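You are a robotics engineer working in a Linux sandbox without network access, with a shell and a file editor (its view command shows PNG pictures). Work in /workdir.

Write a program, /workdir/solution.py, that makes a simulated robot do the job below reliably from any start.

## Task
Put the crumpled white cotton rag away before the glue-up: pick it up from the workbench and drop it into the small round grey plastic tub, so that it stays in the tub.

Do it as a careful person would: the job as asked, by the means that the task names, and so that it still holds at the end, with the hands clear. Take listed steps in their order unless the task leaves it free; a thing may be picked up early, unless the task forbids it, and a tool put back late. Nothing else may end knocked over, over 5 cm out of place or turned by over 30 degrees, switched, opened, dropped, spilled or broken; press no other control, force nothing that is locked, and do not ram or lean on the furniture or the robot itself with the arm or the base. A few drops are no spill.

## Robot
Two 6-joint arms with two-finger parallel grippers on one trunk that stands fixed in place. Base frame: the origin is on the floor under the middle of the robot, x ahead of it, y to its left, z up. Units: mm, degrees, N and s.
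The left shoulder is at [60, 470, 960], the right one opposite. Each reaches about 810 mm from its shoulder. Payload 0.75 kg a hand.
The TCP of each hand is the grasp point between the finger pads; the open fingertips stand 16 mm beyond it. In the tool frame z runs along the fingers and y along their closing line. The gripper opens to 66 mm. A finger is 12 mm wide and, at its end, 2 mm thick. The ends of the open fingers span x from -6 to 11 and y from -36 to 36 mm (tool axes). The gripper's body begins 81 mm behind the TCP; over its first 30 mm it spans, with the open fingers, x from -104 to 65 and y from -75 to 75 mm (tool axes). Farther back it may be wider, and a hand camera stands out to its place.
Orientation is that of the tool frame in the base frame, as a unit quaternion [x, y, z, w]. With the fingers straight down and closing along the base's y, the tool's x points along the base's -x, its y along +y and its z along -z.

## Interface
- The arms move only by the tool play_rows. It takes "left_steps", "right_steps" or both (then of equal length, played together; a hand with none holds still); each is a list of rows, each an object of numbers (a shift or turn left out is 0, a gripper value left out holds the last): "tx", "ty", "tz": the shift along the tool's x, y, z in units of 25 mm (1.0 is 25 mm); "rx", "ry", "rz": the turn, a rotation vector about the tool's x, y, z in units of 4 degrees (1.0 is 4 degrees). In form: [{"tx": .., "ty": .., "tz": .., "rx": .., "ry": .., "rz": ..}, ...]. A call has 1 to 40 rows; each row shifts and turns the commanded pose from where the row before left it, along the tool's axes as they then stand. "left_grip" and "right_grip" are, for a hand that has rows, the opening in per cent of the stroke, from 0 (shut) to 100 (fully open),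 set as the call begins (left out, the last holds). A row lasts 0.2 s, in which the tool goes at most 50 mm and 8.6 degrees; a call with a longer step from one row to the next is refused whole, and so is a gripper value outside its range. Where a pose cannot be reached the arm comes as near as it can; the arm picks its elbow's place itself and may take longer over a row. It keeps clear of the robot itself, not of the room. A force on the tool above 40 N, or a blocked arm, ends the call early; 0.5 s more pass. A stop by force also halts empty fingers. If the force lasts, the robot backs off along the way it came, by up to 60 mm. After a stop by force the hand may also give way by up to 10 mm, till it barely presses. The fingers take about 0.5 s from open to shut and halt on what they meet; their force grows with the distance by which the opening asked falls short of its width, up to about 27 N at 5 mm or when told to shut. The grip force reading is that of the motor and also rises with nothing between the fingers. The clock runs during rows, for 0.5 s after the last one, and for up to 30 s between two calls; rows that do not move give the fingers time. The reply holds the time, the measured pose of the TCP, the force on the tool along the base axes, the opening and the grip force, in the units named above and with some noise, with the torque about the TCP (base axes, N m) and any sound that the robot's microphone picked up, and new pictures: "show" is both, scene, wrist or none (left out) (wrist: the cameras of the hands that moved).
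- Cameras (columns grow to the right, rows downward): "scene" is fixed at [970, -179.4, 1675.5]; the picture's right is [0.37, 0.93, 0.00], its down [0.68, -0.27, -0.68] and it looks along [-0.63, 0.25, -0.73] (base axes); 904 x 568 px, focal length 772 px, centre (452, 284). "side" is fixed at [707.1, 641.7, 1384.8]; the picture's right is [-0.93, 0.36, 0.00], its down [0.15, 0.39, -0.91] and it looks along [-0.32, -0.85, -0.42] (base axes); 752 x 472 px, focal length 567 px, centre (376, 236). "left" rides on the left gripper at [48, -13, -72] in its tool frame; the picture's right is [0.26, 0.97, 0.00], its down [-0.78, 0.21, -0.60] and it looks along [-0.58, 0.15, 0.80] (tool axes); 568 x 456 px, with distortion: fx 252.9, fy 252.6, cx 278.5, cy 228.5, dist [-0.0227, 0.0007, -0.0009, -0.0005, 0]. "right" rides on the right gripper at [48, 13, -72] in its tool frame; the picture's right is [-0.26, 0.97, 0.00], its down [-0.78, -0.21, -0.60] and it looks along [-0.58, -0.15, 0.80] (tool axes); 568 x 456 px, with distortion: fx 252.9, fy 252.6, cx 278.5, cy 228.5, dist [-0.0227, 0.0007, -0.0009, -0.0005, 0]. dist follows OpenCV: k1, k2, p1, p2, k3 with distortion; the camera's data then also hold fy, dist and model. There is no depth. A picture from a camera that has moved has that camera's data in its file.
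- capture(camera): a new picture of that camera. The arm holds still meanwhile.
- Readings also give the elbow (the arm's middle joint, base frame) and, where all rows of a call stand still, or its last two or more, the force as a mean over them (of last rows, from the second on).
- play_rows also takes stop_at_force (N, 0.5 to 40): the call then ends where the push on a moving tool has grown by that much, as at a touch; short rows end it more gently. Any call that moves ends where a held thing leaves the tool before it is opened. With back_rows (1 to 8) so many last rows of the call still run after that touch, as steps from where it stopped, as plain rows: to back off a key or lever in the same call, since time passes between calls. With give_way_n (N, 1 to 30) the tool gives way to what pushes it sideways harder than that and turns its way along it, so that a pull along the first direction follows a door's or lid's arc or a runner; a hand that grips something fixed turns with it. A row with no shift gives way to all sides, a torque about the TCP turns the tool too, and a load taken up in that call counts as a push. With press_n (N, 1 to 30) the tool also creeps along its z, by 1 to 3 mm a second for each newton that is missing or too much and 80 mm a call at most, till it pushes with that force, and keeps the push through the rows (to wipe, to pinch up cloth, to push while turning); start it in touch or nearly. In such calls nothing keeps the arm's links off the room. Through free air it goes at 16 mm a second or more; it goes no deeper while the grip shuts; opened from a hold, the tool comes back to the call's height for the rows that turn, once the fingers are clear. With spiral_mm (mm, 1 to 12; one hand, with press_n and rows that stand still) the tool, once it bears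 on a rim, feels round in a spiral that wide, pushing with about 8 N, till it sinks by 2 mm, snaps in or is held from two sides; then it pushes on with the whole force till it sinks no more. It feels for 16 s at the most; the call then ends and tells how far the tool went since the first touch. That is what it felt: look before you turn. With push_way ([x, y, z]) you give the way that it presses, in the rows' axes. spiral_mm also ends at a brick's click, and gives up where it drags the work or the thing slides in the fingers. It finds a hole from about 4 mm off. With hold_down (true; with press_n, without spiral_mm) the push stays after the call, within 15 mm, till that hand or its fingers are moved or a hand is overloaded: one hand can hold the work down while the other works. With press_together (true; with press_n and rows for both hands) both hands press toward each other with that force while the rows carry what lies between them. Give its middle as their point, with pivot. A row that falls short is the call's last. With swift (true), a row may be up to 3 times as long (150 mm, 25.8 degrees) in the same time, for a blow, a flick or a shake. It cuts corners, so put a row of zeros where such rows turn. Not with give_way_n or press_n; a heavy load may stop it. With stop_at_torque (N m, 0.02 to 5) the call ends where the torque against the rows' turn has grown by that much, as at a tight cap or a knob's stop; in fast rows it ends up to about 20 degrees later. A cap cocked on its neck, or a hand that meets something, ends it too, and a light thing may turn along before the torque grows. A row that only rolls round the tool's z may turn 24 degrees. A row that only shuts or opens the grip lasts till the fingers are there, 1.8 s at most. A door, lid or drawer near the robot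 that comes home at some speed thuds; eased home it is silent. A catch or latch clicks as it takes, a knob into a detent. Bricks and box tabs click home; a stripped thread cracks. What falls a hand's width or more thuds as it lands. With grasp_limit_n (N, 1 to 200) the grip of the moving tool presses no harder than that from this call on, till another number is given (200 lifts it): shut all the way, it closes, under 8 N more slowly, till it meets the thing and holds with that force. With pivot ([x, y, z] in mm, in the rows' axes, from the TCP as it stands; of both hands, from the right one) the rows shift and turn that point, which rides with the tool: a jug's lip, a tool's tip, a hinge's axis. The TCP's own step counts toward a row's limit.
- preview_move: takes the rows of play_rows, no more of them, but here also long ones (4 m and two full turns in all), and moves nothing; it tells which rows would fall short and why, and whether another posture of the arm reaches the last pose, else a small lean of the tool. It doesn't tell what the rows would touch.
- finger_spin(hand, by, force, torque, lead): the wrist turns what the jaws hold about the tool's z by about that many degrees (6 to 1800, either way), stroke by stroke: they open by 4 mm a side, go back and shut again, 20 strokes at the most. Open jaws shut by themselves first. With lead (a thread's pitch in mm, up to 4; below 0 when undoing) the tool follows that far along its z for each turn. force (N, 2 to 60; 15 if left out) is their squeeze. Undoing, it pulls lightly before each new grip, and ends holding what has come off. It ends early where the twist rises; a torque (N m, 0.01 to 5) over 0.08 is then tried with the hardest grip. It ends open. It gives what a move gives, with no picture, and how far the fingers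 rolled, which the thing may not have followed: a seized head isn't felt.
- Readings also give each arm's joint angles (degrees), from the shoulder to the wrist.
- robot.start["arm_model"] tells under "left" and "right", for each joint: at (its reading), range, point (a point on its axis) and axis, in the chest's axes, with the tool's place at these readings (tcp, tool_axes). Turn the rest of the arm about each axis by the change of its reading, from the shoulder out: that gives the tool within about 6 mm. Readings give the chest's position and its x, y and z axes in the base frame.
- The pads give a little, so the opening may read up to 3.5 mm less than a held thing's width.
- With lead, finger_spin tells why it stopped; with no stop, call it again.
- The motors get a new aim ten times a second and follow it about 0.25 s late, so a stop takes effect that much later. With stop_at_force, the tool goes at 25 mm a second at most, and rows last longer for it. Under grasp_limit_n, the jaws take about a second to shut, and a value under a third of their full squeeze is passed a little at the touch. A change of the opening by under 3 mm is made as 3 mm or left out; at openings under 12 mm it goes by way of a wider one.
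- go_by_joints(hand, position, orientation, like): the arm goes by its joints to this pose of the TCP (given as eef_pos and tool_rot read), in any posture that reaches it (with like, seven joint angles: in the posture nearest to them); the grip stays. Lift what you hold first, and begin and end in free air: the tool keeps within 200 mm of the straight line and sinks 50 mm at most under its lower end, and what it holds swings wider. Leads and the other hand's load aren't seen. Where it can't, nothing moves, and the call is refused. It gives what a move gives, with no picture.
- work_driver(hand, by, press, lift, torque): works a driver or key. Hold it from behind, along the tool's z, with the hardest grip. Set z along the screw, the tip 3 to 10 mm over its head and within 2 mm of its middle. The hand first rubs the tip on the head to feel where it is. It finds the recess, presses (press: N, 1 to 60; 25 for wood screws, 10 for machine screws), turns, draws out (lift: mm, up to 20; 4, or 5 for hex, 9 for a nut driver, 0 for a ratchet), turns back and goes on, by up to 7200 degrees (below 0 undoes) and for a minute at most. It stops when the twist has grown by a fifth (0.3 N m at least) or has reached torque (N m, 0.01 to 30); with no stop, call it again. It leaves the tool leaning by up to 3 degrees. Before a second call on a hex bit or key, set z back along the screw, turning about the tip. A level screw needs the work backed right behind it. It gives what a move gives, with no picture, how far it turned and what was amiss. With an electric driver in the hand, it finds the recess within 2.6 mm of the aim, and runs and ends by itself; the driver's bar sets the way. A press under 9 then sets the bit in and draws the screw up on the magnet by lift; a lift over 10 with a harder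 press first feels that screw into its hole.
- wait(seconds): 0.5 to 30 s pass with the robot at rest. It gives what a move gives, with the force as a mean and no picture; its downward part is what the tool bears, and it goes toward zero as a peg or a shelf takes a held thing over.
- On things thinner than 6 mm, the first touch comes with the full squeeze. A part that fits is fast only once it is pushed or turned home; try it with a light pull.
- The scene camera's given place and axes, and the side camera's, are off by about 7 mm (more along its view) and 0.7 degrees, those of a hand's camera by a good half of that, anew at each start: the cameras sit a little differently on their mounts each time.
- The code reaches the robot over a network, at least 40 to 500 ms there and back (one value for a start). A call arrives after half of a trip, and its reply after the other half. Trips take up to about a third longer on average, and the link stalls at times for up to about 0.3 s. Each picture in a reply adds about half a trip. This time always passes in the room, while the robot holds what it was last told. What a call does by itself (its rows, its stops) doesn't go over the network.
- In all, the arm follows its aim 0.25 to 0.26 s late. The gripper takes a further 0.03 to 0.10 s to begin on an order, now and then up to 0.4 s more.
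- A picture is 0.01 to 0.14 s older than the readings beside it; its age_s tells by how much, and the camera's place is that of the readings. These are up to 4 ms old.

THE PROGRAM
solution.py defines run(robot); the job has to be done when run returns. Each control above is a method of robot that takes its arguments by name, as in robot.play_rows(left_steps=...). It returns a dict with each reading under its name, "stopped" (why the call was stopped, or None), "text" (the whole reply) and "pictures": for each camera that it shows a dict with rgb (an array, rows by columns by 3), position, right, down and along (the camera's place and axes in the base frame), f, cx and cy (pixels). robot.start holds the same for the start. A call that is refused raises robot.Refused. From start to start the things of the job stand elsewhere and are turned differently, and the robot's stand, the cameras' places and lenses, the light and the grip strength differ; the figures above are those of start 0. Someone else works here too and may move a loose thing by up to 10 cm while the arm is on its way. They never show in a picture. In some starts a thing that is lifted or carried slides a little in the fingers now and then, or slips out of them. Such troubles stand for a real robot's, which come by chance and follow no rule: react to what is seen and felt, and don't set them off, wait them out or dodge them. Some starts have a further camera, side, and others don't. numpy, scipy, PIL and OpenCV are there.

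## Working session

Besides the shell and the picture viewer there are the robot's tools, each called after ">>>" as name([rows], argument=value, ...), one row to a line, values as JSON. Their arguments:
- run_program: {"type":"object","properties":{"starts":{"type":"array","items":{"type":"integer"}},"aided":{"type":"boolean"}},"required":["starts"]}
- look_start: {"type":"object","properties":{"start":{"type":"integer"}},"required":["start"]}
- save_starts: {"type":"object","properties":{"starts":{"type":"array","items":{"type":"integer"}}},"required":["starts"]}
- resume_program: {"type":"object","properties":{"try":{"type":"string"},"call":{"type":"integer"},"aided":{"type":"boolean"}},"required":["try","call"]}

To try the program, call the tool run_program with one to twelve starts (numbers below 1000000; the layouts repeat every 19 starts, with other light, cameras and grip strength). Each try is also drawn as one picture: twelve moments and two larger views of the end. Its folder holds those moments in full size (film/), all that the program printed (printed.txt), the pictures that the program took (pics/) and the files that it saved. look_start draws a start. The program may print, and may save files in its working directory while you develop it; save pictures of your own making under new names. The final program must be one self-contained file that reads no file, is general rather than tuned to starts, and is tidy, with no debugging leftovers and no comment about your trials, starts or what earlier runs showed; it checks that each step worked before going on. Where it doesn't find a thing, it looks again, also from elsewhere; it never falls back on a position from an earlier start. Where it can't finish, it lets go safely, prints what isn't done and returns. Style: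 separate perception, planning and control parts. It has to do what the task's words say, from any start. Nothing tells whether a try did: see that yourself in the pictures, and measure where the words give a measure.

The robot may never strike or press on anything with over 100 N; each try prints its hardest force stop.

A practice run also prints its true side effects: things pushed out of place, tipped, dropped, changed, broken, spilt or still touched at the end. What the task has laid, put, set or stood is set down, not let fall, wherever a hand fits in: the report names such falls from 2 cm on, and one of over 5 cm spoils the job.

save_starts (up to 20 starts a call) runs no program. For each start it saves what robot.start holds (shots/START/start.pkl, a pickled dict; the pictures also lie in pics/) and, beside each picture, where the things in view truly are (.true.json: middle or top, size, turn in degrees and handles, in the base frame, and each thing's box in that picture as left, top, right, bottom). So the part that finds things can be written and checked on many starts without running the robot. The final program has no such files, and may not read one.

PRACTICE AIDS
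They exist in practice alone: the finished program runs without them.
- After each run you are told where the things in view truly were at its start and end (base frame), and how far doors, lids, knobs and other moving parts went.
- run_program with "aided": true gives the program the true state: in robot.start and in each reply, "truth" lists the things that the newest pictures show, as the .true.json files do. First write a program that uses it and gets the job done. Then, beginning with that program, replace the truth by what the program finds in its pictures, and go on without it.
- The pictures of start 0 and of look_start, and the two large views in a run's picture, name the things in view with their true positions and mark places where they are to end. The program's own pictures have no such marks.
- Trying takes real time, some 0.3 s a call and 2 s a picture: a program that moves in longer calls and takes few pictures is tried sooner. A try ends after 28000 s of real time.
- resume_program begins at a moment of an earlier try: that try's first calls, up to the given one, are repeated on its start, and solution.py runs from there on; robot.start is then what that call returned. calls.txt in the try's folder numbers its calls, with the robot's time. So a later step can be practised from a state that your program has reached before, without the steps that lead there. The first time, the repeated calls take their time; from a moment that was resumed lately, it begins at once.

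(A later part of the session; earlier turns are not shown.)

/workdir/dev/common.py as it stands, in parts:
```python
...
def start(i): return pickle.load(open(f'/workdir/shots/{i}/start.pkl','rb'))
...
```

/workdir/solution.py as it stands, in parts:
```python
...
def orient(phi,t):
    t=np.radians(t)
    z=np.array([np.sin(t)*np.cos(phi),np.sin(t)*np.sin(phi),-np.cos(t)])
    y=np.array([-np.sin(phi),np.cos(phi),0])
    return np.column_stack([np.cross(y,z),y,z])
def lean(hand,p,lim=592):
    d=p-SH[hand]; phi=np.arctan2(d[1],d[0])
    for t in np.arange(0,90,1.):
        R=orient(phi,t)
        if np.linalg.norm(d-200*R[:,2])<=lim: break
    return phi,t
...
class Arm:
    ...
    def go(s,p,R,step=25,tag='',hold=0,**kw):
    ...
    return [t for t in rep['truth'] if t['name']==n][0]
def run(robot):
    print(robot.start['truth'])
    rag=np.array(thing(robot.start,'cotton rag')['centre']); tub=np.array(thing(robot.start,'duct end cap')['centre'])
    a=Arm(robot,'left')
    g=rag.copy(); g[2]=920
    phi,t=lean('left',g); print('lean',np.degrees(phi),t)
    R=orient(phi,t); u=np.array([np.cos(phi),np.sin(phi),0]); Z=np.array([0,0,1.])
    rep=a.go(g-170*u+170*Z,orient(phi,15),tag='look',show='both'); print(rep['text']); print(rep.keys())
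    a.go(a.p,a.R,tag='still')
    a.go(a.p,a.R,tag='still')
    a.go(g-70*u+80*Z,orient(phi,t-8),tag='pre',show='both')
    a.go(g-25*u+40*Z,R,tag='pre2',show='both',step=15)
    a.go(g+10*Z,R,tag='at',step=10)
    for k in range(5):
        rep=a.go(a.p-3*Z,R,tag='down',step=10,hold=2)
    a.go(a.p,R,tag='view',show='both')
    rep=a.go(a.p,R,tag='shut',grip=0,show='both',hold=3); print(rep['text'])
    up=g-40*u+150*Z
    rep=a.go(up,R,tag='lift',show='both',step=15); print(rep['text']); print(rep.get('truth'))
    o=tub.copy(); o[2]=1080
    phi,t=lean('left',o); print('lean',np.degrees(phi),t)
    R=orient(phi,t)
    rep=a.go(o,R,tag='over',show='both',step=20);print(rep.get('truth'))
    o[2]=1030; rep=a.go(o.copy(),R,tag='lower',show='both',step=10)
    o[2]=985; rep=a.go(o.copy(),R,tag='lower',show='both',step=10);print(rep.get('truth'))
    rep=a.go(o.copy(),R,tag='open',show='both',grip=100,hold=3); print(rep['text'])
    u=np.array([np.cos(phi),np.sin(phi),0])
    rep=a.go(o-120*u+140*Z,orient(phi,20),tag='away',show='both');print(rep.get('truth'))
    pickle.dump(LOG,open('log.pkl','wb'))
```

View /workdir/dev/a.png

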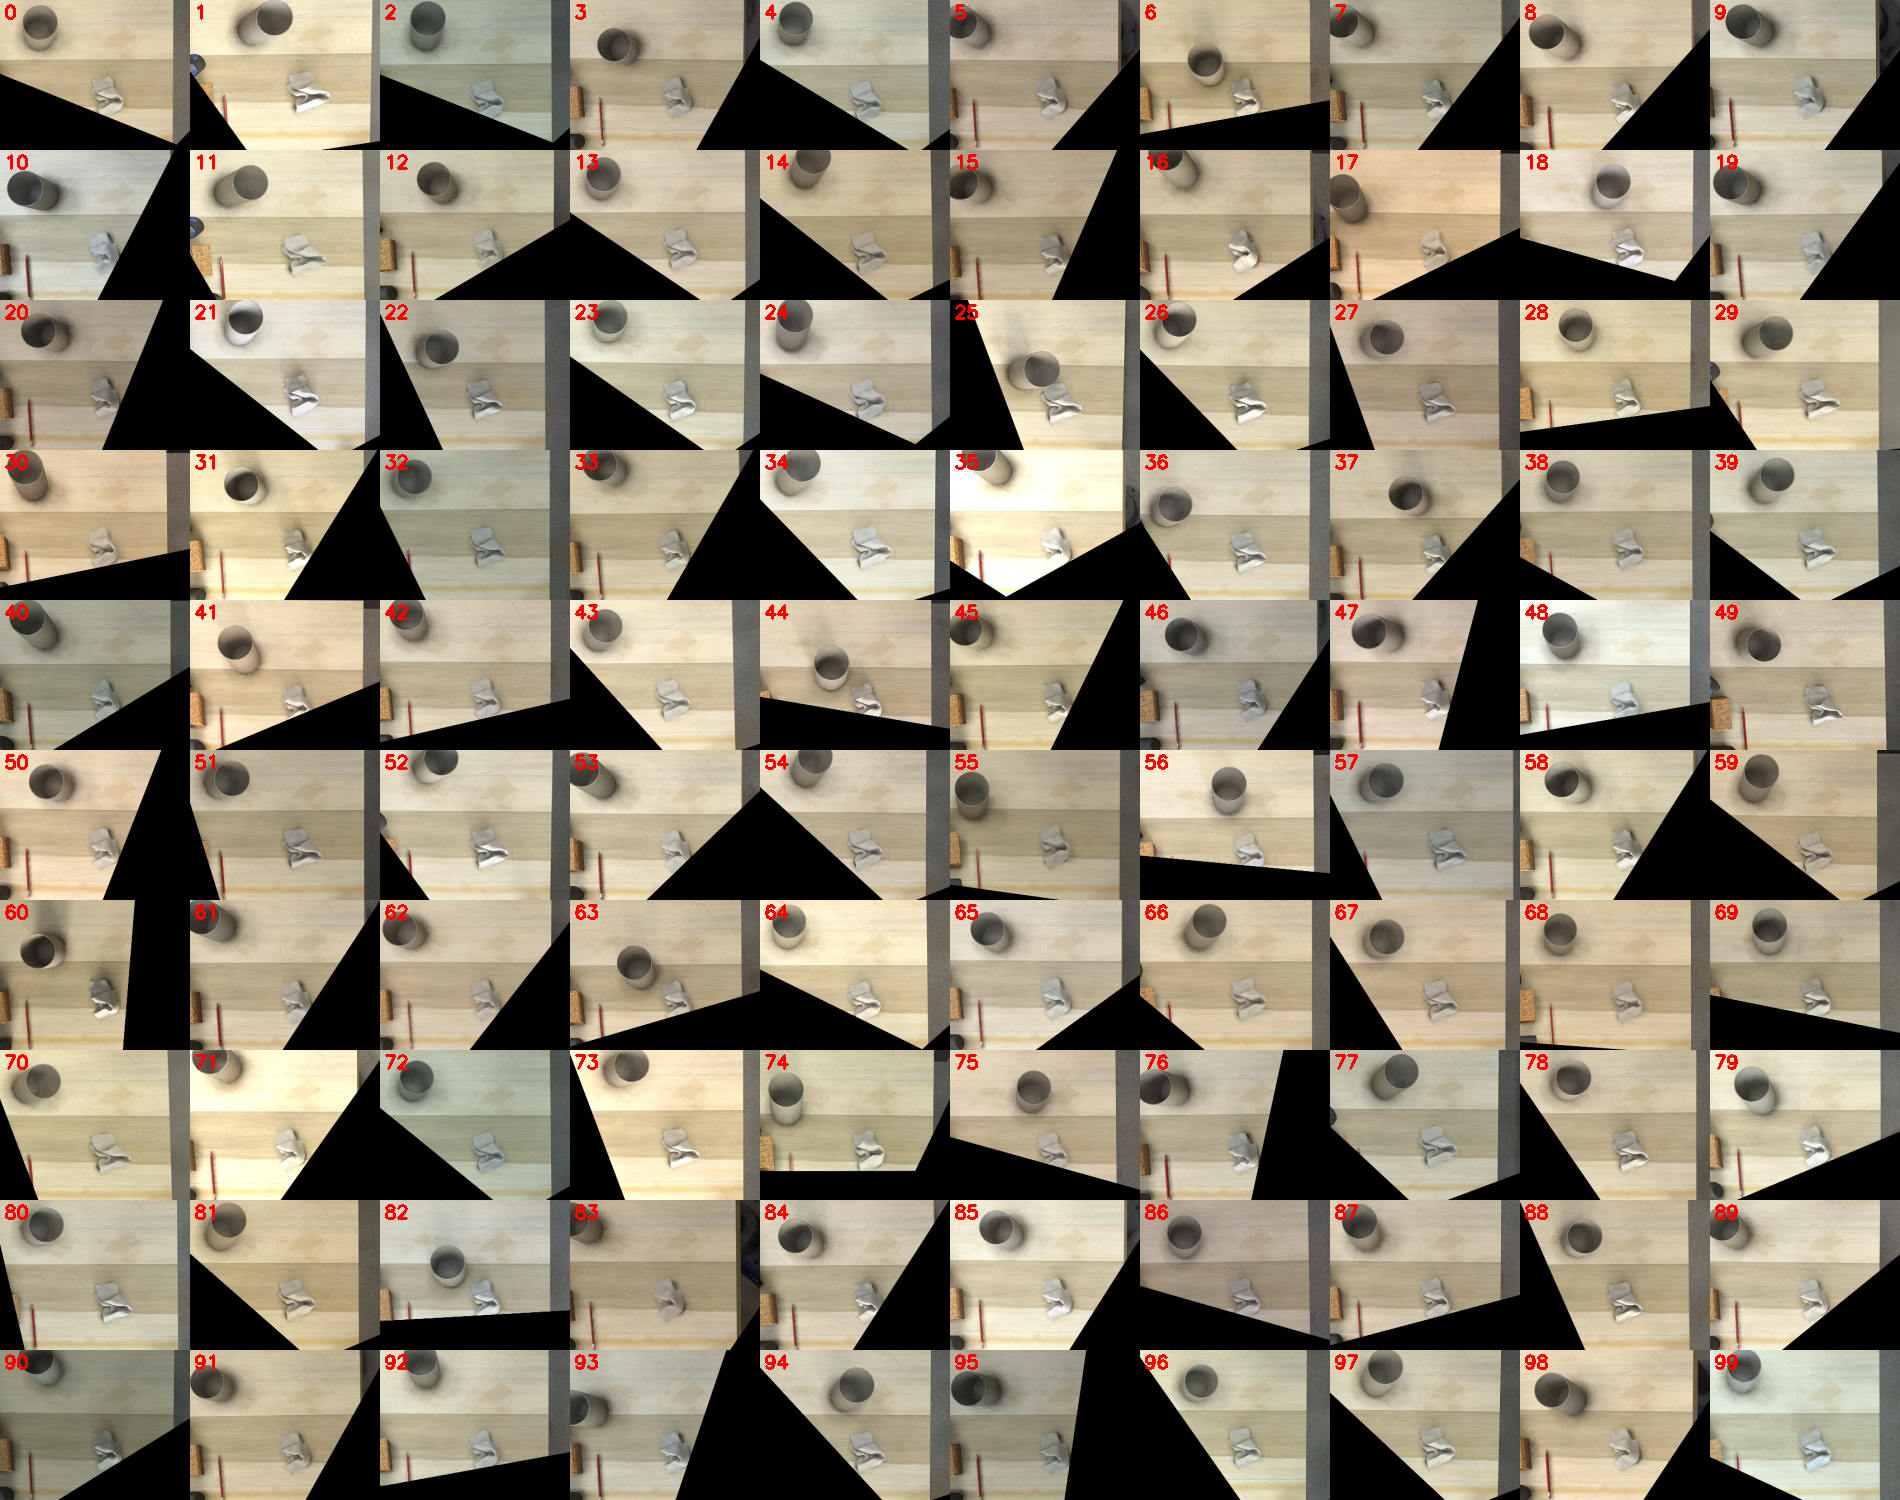

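View /workdir/dev/b.png

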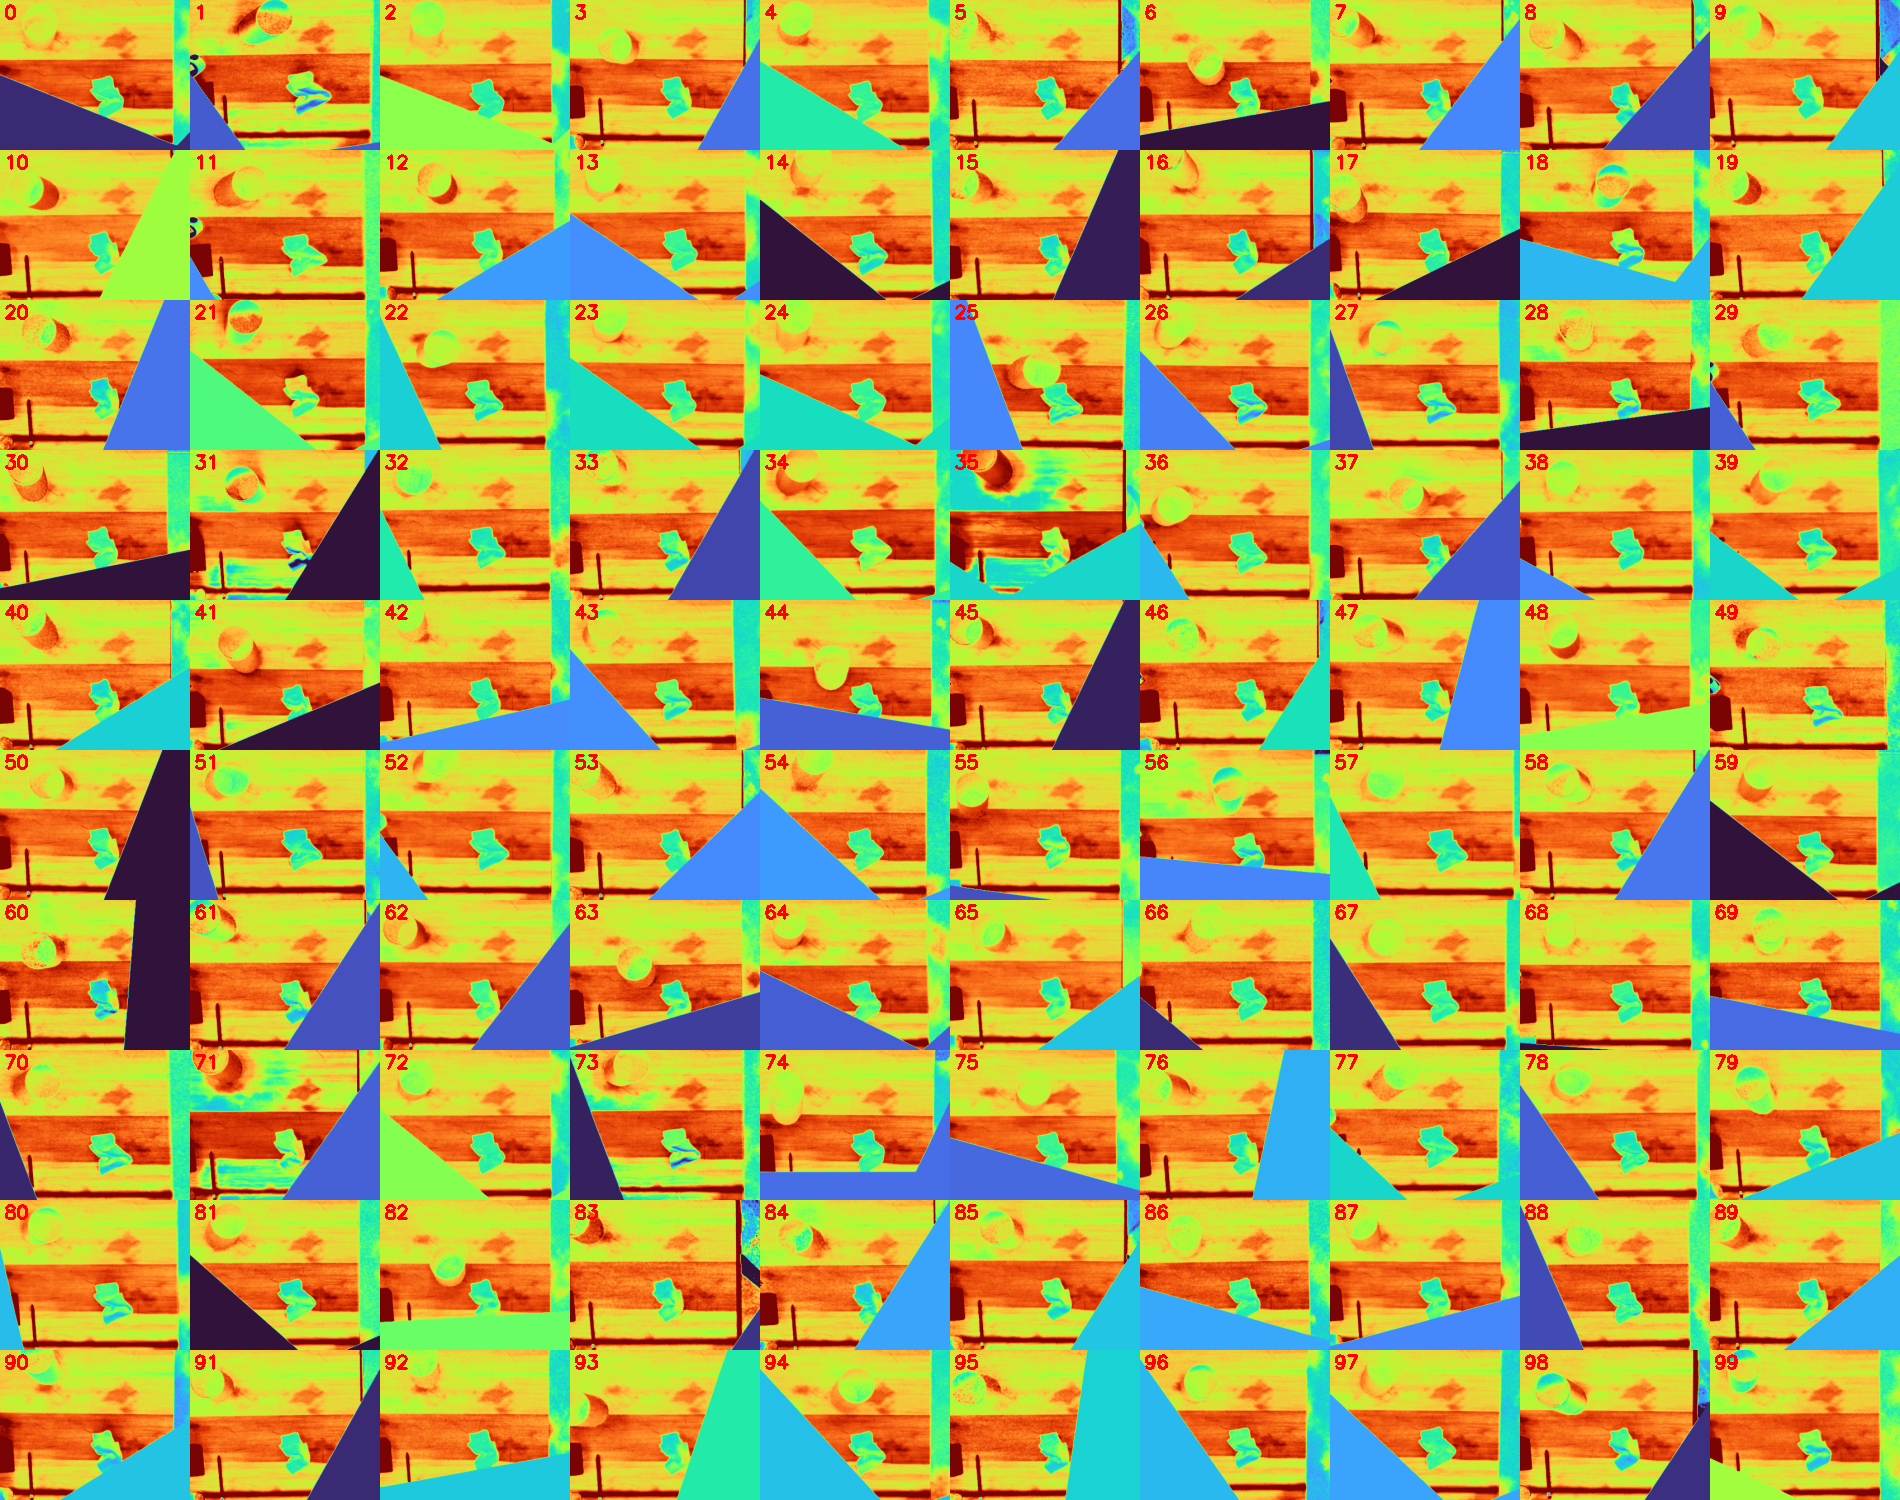

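```bash
cd /workdir; cp solution.py dev/exp1.py; python3 - <<'E'
s=open('dev/exp1.py').read()
head=s[:s.index('def run(robot)')]
open('dev/head.py','w').write(head)
open('solution.py','w').write(head+'''
def run(robot):
    a=Arm(robot,'left'); Z=np.array([0,0,1.])
    g=np.array([640,-10,915.]); g=np.array([690,250,915.])
    phi,t=lean('left',g); t=45; R=orient(phi,t); u=np.array([np.cos(phi),np.sin(phi),0])
    a.go(g+80*Z,R,tag='above')
    a.go(a.p,R,tag='shut',grip=0,hold=2)
    a.go(a.p,R,tag='open',grip=100,hold=2)
    a.go(g+20*Z,R,tag='near',step=10)
    for k in range(8): a.go(a.p-5*Z,R,tag='down',hold=3)
    a.go(a.p,R,tag='view',show='both')
    a.go(g+100*Z,R,tag='up',step=15)
    for k in range(4): a.go(a.p,R,tag='still')
    a.go(g+25*Z,R,tag='near',step=10,hold=3)
    rep=a.go(g-20*Z,R,tag='touch',step=4,stop_at_force=6); print(rep['text'])
    a.p=a.mp.copy()
    a.go(a.p,R,tag='still')
    a.go(a.p+40*Z,R,tag='up',step=10,hold=8)
    a.go(a.p,R,tag='still',hold=8)
    rep=a.go(a.p-15*Z,R,tag='press',step=3,press_n=3,push_way=[float(v) for v in R.T@-Z],hold=10); print(rep['text'])
    a.p=a.mp.copy()
    a.go(a.p+80*Z,R,tag='up',step=10,hold=8)
    rep=robot.capture(camera='side'); print(rep.keys(),rep['text'],rep['pictures'].keys())
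    try: robot.capture(camera='top')
    except robot.Refused as e: print('refused',e)
    rep=robot.preview_move(left_steps=[{'tz':8.}]); print(rep.keys(),rep['text'])
''')
E
```

```text
(no output)
```

>>> run_program(starts=[19], aided=true)

```text
start 19: the program ran to its end; ended at 58 s after 28 calls; force stops 0; side effects: none; picture: runs/007_start19/film.png
truly, at the start (base frame, mm): cotton rag middle [684.0, 117.0, 910.0], its own corners [[767.0, 98.0, 901.0], [660.0, 56.0, 901.0], [625.0, 63.0, 903.0], [651.0, 153.0, 901.0]], 44% lying open; duct end cap middle [464.0, -127.0, 933.0], turned 42.0 degrees; tape measure middle [600.0, -300.0, 933.0], turned -140.0 degrees
truly, at the end (base frame, mm): cotton rag middle [684.0, 117.0, 910.0], its own corners [[767.0, 98.0, 901.0], [660.0, 56.0, 901.0], [625.0, 63.0, 903.0], [651.0, 153.0, 901.0]], 44% lying open; duct end cap middle [464.0, -127.0, 933.0], turned 42.0 degrees; walnut offcut middle [990.0, 310.0, 923.0], turned -160.0 degrees; pencil middle [780.0, -155.0, 904.0], turned -176.0 degrees; tape measure middle [600.0, -300.0, 933.0], turned -140.0 degrees
ft_grip_force: 0.0
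left_joint angles: [19.2, 41.2, 0.0, 67.3, 1.1, 25.7, -0.8]
left_elbow: [289.1, 389.9, 1147.0]
right_eef_pos: [258.6, -130.8, 1151.6]
right_tool_rot: [0.0, 1.0, -0.005, -0.002]
right_wrist_force: [0.0, -0.1, -0.4]
right_torque: [0.03, 0.01, 0.02]
right_width: 66.0
right_grip_force: 0.1
right_joint angles: [59.7, 11.0, 0.0, 57.8, -0.1, 111.8, 59.6]
right_elbow: [118.0, -370.0, 1242.9]
left joints allow a turn about the tool's z of: [170.0, -170.0]
chest position: [-0.0, -0.0, 960.1]
chest axes: [[1.0, 0.0, 0.0], [0.0, 1.0, 0.0], [0.0, 0.0, 1.0]]
stopped in row 12 (left hand): the force on the tool changed by as much as was asked; the commanded pose now lies on the row's line, as far along as the tool got
still t 42.0 cmd [692.3 248.1 912.5] err [-0.2  0.   0.1] rot [-0.7 -0.6 -0.1] F [-8.5, 3.1, -0.6] w 65.8 0.1 None
up t 45.4 cmd [692.3 248.1 952.5] err [ -1.9   0.7 -21. ] rot [-0.1  1.3 -0.1] F [1.1, -1.0, -7.7] w 65.8 0.0 None
still t 48.2 cmd [692.3 248.1 952.5] err [ -1.7   0.6 -18.8] rot [-0.2  1.1 -0.1] F [4.9, -0.7, -7.1] w 65.8 0.1 None
press t 52.2 cmd [692.3 248.1 937.5] err [  3.7  -1.2 -25. ] rot [-1.3 -2.  -0.1] F [2.4, -0.2, 8.9] w 65.8 0.1 None
time: 52.2
left_eef_pos: [696.0, 246.9, 912.5]
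left_tool_rot: [0.152, 0.903, -0.072, 0.395]
left_wrist_force: [2.4, -0.2, 8.9]
left_mean force: [3.36, -0.82, 5.99]
left_torque: [0.19, 0.31, 0.12]
left_width: 65.8
left_grip_force: 0.1
left_joint angles: [19.2, 41.5, 0.0, 67.5, 1.1, 23.8, -0.7]
left_elbow: [289.9, 390.0, 1145.0]
right_eef_pos: [258.7, -130.8, 1151.5]
right_tool_rot: [0.0, 1.0, -0.005, -0.002]
right_wrist_force: [0.0, 0.0, -0.3]
right_mean force: [0.05, -0.61, -0.26]
right_torque: [0.02, 0.0, 0.0]
right_width: 66.0
right_grip_force: 0.1
right_joint angles: [59.7, 11.0, 0.0, 57.8, -0.1, 111.8, 59.6]
right_elbow: [118.0, -370.0, 1242.9]
left joints allow a turn about the tool's z of: [170.0, -170.0]
chest position: [-0.1, -0.0, 960.1]
chest axes: [[1.0, 0.0, 0.0002], [0.0, 1.0, 0.0], [-0.0002, 0.0, 1.0]]
up t 56.4 cmd [696.  246.9 992.5] err [ -6.    2.4 -40.5] rot [-0.1  1.4 -0.2] F [2.1, 0.2, -8.0] w 65.8 0.2 None
dict_keys(['stopped', 'text', 'taken', 'truth', 'pictures']) taken dict_keys(['side'])
refused no such camera
dict_keys(['stopped', 'text', 'left hand would fall short', 'truth', 'pictures']) left hand would fall short: row 1 (row 1: joint 2 at its end (1 is at the shoulder); short by 97.0 mm and 0.0 degrees; no clear posture reaches the last pose from here)
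```

```bash
cd /workdir; d=$(ls -d runs/*_start19 | tail -1); grep -vE "^(left_|right_|chest|time|left joints)" $d/printed.txt | cut -c1-330
```

```text
above t 4.8 cmd [690. 250. 995.] err [-3.4  0.3 -2.4] rot [-0.5  1.   0.1] F [-21.0, 7.6, -3.2] w 66.0 0.1 None
shut t 6.8 cmd [690. 250. 995.] err [-1.4 -0.5 -0.7] rot [-0.7  0.3 -0. ] F [-3.5, 0.7, 2.8] w 0.0 15.7 None
open t 9.2 cmd [690. 250. 995.] err [-0.9 -0.5 -0.6] rot [-0.7  0.1  0. ] F [3.5, 0.5, -0.3] w 65.8 0.1 None
near t 11.3 cmd [690. 250. 935.] err [ 1.1 -1.6  4.8] rot [-0.7  0.2 -0. ] F [3.3, -0.7, 5.7] w 65.8 0.0 None
down t 13.1 cmd [690. 250. 930.] err [ 1.  -1.7  4.9] rot [-0.7  0.2 -0. ] F [3.3, 0.0, 5.3] w 65.8 0.0 None
down t 14.9 cmd [690. 250. 925.] err [ 0.9 -1.5  5.5] rot [-0.7  0.2 -0. ] F [2.3, -0.7, 6.4] w 65.8 0.1 None
down t 16.6 cmd [690. 250. 920.] err [-0.4 -1.3  4.7] rot [-0.7  0.2 -0. ] F [3.8, -0.6, 6.2] w 65.8 0.1 None
down t 18.3 cmd [690. 250. 915.] err [-0.2 -1.2  4.7] rot [-0.7  0.2 -0. ] F [4.3, -1.3, 6.1] w 65.8 0.0 None
down t 20.1 cmd [690. 250. 910.] err [-0.3 -1.3  4.8] rot [-0.7  0.2 -0. ] F [3.0, -1.8, 6.1] w 65.8 0.1 None
down t 21.9 cmd [690. 250. 905.] err [ 0.7 -1.7  7.9] rot [-0.8 -0.1 -0. ] F [0.8, -0.5, 7.3] w 65.8 0.0 None
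down t 23.7 cmd [690. 250. 900.] err [ 1.8 -1.7 12.6] rot [-0.8 -0.6  0. ] F [0.5, 0.5, 9.5] w 65.8 0.0 None
down t 25.4 cmd [690. 250. 895.] err [ 2.7 -2.1 17.4] rot [-1.  -1.2 -0.2] F [-0.7, -0.4, 12.2] w 65.8 0.1 None
view t 26.6 cmd [690. 250. 895.] err [ 2.7 -2.1 17.3] rot [-0.9 -1.2 -0.1] F [-1.5, 0.3, 12.2] w 65.7 0.1 None
up t 29.6 cmd [ 690.  250. 1015.] err [  0.4  -1.5 -29.6] rot [ 0.3  3.  -0.1] F [0.0, -1.5, -8.2] w 65.8 0.1 None
still t 30.8 cmd [ 690.  250. 1015.] err [  0.6  -1.3 -28.7] rot [ 0.2  2.9 -0. ] F [0.3, -0.4, -8.7] w 65.8 0.1 None
still t 31.9 cmd [ 690.  250. 1015.] err [  0.6  -1.4 -27.8] rot [ 0.2  2.8 -0. ] F [2.2, -0.5, -6.7] w 65.8 0.0 None
still t 33.0 cmd [ 690.  250. 1015.] err [  0.7  -1.6 -26.9] rot [0.2 2.8 0.1] F [2.9, -0.7, -7.2] w 65.8 0.0 None
still t 34.2 cmd [ 690.  250. 1015.] err [  0.7  -1.3 -26. ] rot [0.2 2.7 0.1] F [9.6, -3.2, -4.9] w 65.8 0.1 None
near t 37.4 cmd [690. 250. 940.] err [-0.1 -1.   6.6] rot [-0.7  0.2 -0. ] F [3.4, -2.7, 5.8] w 65.8 0.0 None
touch t 40.9 cmd [690. 250. 895.] err [ 2.3 -1.9 17.5] rot [-0.7 -0.7 -0.1] F [-9.8, 3.6, -2.1] w 65.7 0.0 stopped in row 12 (left hand): the force on the tool changed by as much as was asked; the commanded pose now lies on the row's line, as far along as the tool got
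stopped in row 12 (left hand): the force on the tool changed by as much as was asked; the commanded pose now lies on the row's line, as far along as the tool got
still t 42.0 cmd [692.3 248.1 912.5] err [-0.2  0.   0.1] rot [-0.7 -0.6 -0.1] F [-8.5, 3.1, -0.6] w 65.8 0.1 None
up t 45.4 cmd [692.3 248.1 952.5] err [ -1.9   0.7 -21. ] rot [-0.1  1.3 -0.1] F [1.1, -1.0, -7.7] w 65.8 0.0 None
still t 48.2 cmd [692.3 248.1 952.5] err [ -1.7   0.6 -18.8] rot [-0.2  1.1 -0.1] F [4.9, -0.7, -7.1] w 65.8 0.1 None
press t 52.2 cmd [692.3 248.1 937.5] err [  3.7  -1.2 -25. ] rot [-1.3 -2.  -0.1] F [2.4, -0.2, 8.9] w 65.8 0.1 None
up t 56.4 cmd [696.  246.9 992.5] err [ -6.    2.4 -40.5] rot [-0.1  1.4 -0.2] F [2.1, 0.2, -8.0] w 65.8 0.2 None
dict_keys(['stopped', 'text', 'taken', 'truth', 'pictures']) taken dict_keys(['side'])
refused no such camera
dict_keys(['stopped', 'text', 'left hand would fall short', 'truth', 'pictures']) left hand would fall short: row 1 (row 1: joint 2 at its end (1 is at the shoulder); short by 97.0 mm and 0.0 degrees; no clear posture reaches the last pose from here)
```

```bash
cd /workdir; cat > dev/head2.py <<'E'
import numpy as np, pickle
from scipy.spatial.transform import Rotation as Rot
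SH={'left':np.array([60,470,960.]),'right':np.array([60,-470,960.])}
Z=np.array([0,0,1.])
def orient(phi,t):
    t=np.radians(t)
    z=np.array([np.sin(t)*np.cos(phi),np.sin(t)*np.sin(phi),-np.cos(t)])
    y=np.array([-np.sin(phi),np.cos(phi),0])
    return np.column_stack([np.cross(y,z),y,z])
def lean(hand,p,lim=588,lo=0):
    d=p-SH[hand]; phi=np.arctan2(d[1],d[0])
    for t in np.arange(lo,80,1.):
        R=orient(phi,t)
        if np.linalg.norm(d-200*R[:,2])<=lim: break
    return phi,t
def pose(hand,p,lo=0,lim=588):
    return np.array(p,float),orient(*lean(hand,p,lim,lo))
def uv(hand,p):
    d=p-SH[hand]; phi=np.arctan2(d[1],d[0])
    return np.array([np.cos(phi),np.sin(phi),0]),np.array([-np.sin(phi),np.cos(phi),0])
def at(p,z): return np.array([p[0],p[1],z],float)
LOG=[]
TR={}
def note(tag,rep):
    for t in rep.get('truth') or []: TR[t['name']]=t
    LOG.append((tag,{k:(v if k!='pictures' else {c:{a:b for a,b in p.items() if a!='rgb'} for c,p in v.items()}) for k,v in rep.items()},dict(TR)))
class Arm:
    def __init__(s,robot,hand):
        s.r=robot; s.h=hand; s.take(robot.start); s.p=s.mp.copy(); s.R=s.mR.copy()
    def take(s,rep):
        s.rep=rep; s.mp=np.array(rep[s.h+'_eef_pos']); s.mR=Rot.from_quat(rep[s.h+'_tool_rot']).as_matrix()
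    def go(s,*poses,step=25,tag='',hold=0,**kw):
        path=[(s.p,s.R)]
        for p,R in poses:
            p0,R0=path[-1]
            rv=Rot.from_matrix(R0.T@R).as_rotvec()
            n=int(max(1,np.ceil(np.linalg.norm(p-p0)/step),np.ceil(np.degrees(np.linalg.norm(rv))/6)))
            cyl=lambda q:np.array([np.hypot(*(q-SH[s.h])[:2]),np.arctan2(*(q-SH[s.h])[1::-1]),q[2]])
            c0,c1=cyl(p0),cyl(p)
            for i in range(1,n+1):
                c=c0+(c1-c0)*i/n
                path.append((np.array([SH[s.h][0]+c[0]*np.cos(c[1]),SH[s.h][1]+c[0]*np.sin(c[1]),c[2]]),R0@Rot.from_rotvec(rv*i/n).as_matrix()))
        rows=[]
        for (p0,R0),(p1,R1) in zip(path,path[1:]):
            t=R0.T@(p1-p0)/25; r=np.degrees(Rot.from_matrix(R0.T@R1).as_rotvec())/4
            rows.append(dict(zip(['tx','ty','tz','rx','ry','rz'],map(float,[*t,*r]))))
        rows+=[{'tx':0.}]*hold
        if 'grip' in kw: kw[s.h+'_grip']=kw.pop('grip')
        rep=s.r.play_rows(**{s.h+'_steps':rows},**kw)
        s.take(rep); p,R=path[-1]
        s.p,s.R=min(path,key=lambda q:np.linalg.norm(q[0]-s.mp)) if rep['stopped'] else path[-1]
        print(s.h[0],tag,'t',rep['time'],'cmd',np.round(p),'err',np.round(s.mp-p,1),'lean',round(np.degrees(np.arccos(-R[2,2]))),'F',rep[s.h+'_wrist_force'],'w',rep[s.h+'_width'],rep[s.h+'_grip_force'],rep['stopped'] or '',[l for l in rep['text'].split('\n') if not l.startswith(('left_','right_','chest','time','left joints','right joints','stopped'))] or '')
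        note(tag,rep)
        return rep
def rag(): return np.array(TR['cotton rag']['centre'])
def tub(): return np.array(TR['duct end cap']['centre'])
def say(tag):
    r=TR['cotton rag']; t=tub()
    print('   TRUE',tag,'rag',r['centre'],'top',r['top_z'],'tub',t,TR['duct end cap']['yaw'],'corner r',[(round(float(np.hypot(c[0]-t[0],c[1]-t[1]))),c[2]) for c in r['corners']+r['own_corners']])
def snap(robot,tag,*cams):
    for c in cams:
        if c in robot.start['pictures']: note(tag,robot.capture(camera=c))
E
cp dev/head2.py solution.py; cat >> solution.py <<'E'
def run(robot):
    note('start',robot.start); say('start')
    a=Arm(robot,'left'); b=Arm(robot,'right')
    ur,vr=uv('right',tub())
    b.go(pose('right',at(tub()-230*ur,1130)),tag='watch',show='both'); say('watch')
    u,v=uv('left',rag())
    a.go(pose('left',at(rag()-190*u,1070)),tag='look',show='both'); say('look')
    u,v=uv('left',rag()); g=at(rag()+5*u,908); p,R=pose('left',g,lim=592); t=lean('left',g,592)[1]
    a.go(pose('left',at(g-70*u,1000),lo=t-12),tag='pre',show='both'); say('pre')
    u,v=uv('left',rag()); g=at(rag()+5*u,908); p,R=pose('left',g,lim=592); t=lean('left',g,592)[1]
    a.go(pose('left',at(g-10*u,960),lo=t,lim=594),tag='pre2',show='wrist',step=15); say('pre2')
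    a.go((g,R),tag='down',step=8,hold=1)
    a.go((g,R),tag='shut',grip=0,hold=3)
    a.go(pose('left',at(g-30*u,1070),lo=t,lim=592),tag='lift',step=15,show='both'); snap(robot,'lift','right'); say('lift')
    u,v=uv('left',tub()); t=lean('left',at(tub()+10*u,980),592)[1]
    a.go(pose('left',at(tub()-110*u,1070),lo=t-15),tag='short',step=20,show='both'); snap(robot,'short','right','side'); say('short')
    u,v=uv('left',tub()); t=lean('left',at(tub()+10*u,980),592)[1]
    a.go(pose('left',at(tub()-35*u,1060),lo=t-5),tag='over',step=15,show='both'); snap(robot,'over','right'); say('over')
    c=tub()
    P=lambda du,dv,z: pose('left',at(c+du*u+dv*v,z),lo=t,lim=595)
    a.go(P(-35,0,1010),P(-30,25,1000),P(-25,-25,992),P(-15,0,985),P(10,0,980),tag='in',step=8,show='both'); snap(robot,'in','right'); say('in')
    a.go((a.p,a.R),tag='open',grip=100,hold=3)
    a.go(P(0,0,1040),pose('left',at(c-170*u,1110)),tag='away',show='both',step=15); say('away')
    ur,vr=uv('right',tub())
    b.go(pose('right',at(tub()-110*ur,1090)),tag='check',show='both'); snap(robot,'check','side'); say('end')
    pickle.dump(LOG,open('log.pkl','wb'))
E
```

```text
(no output)
```

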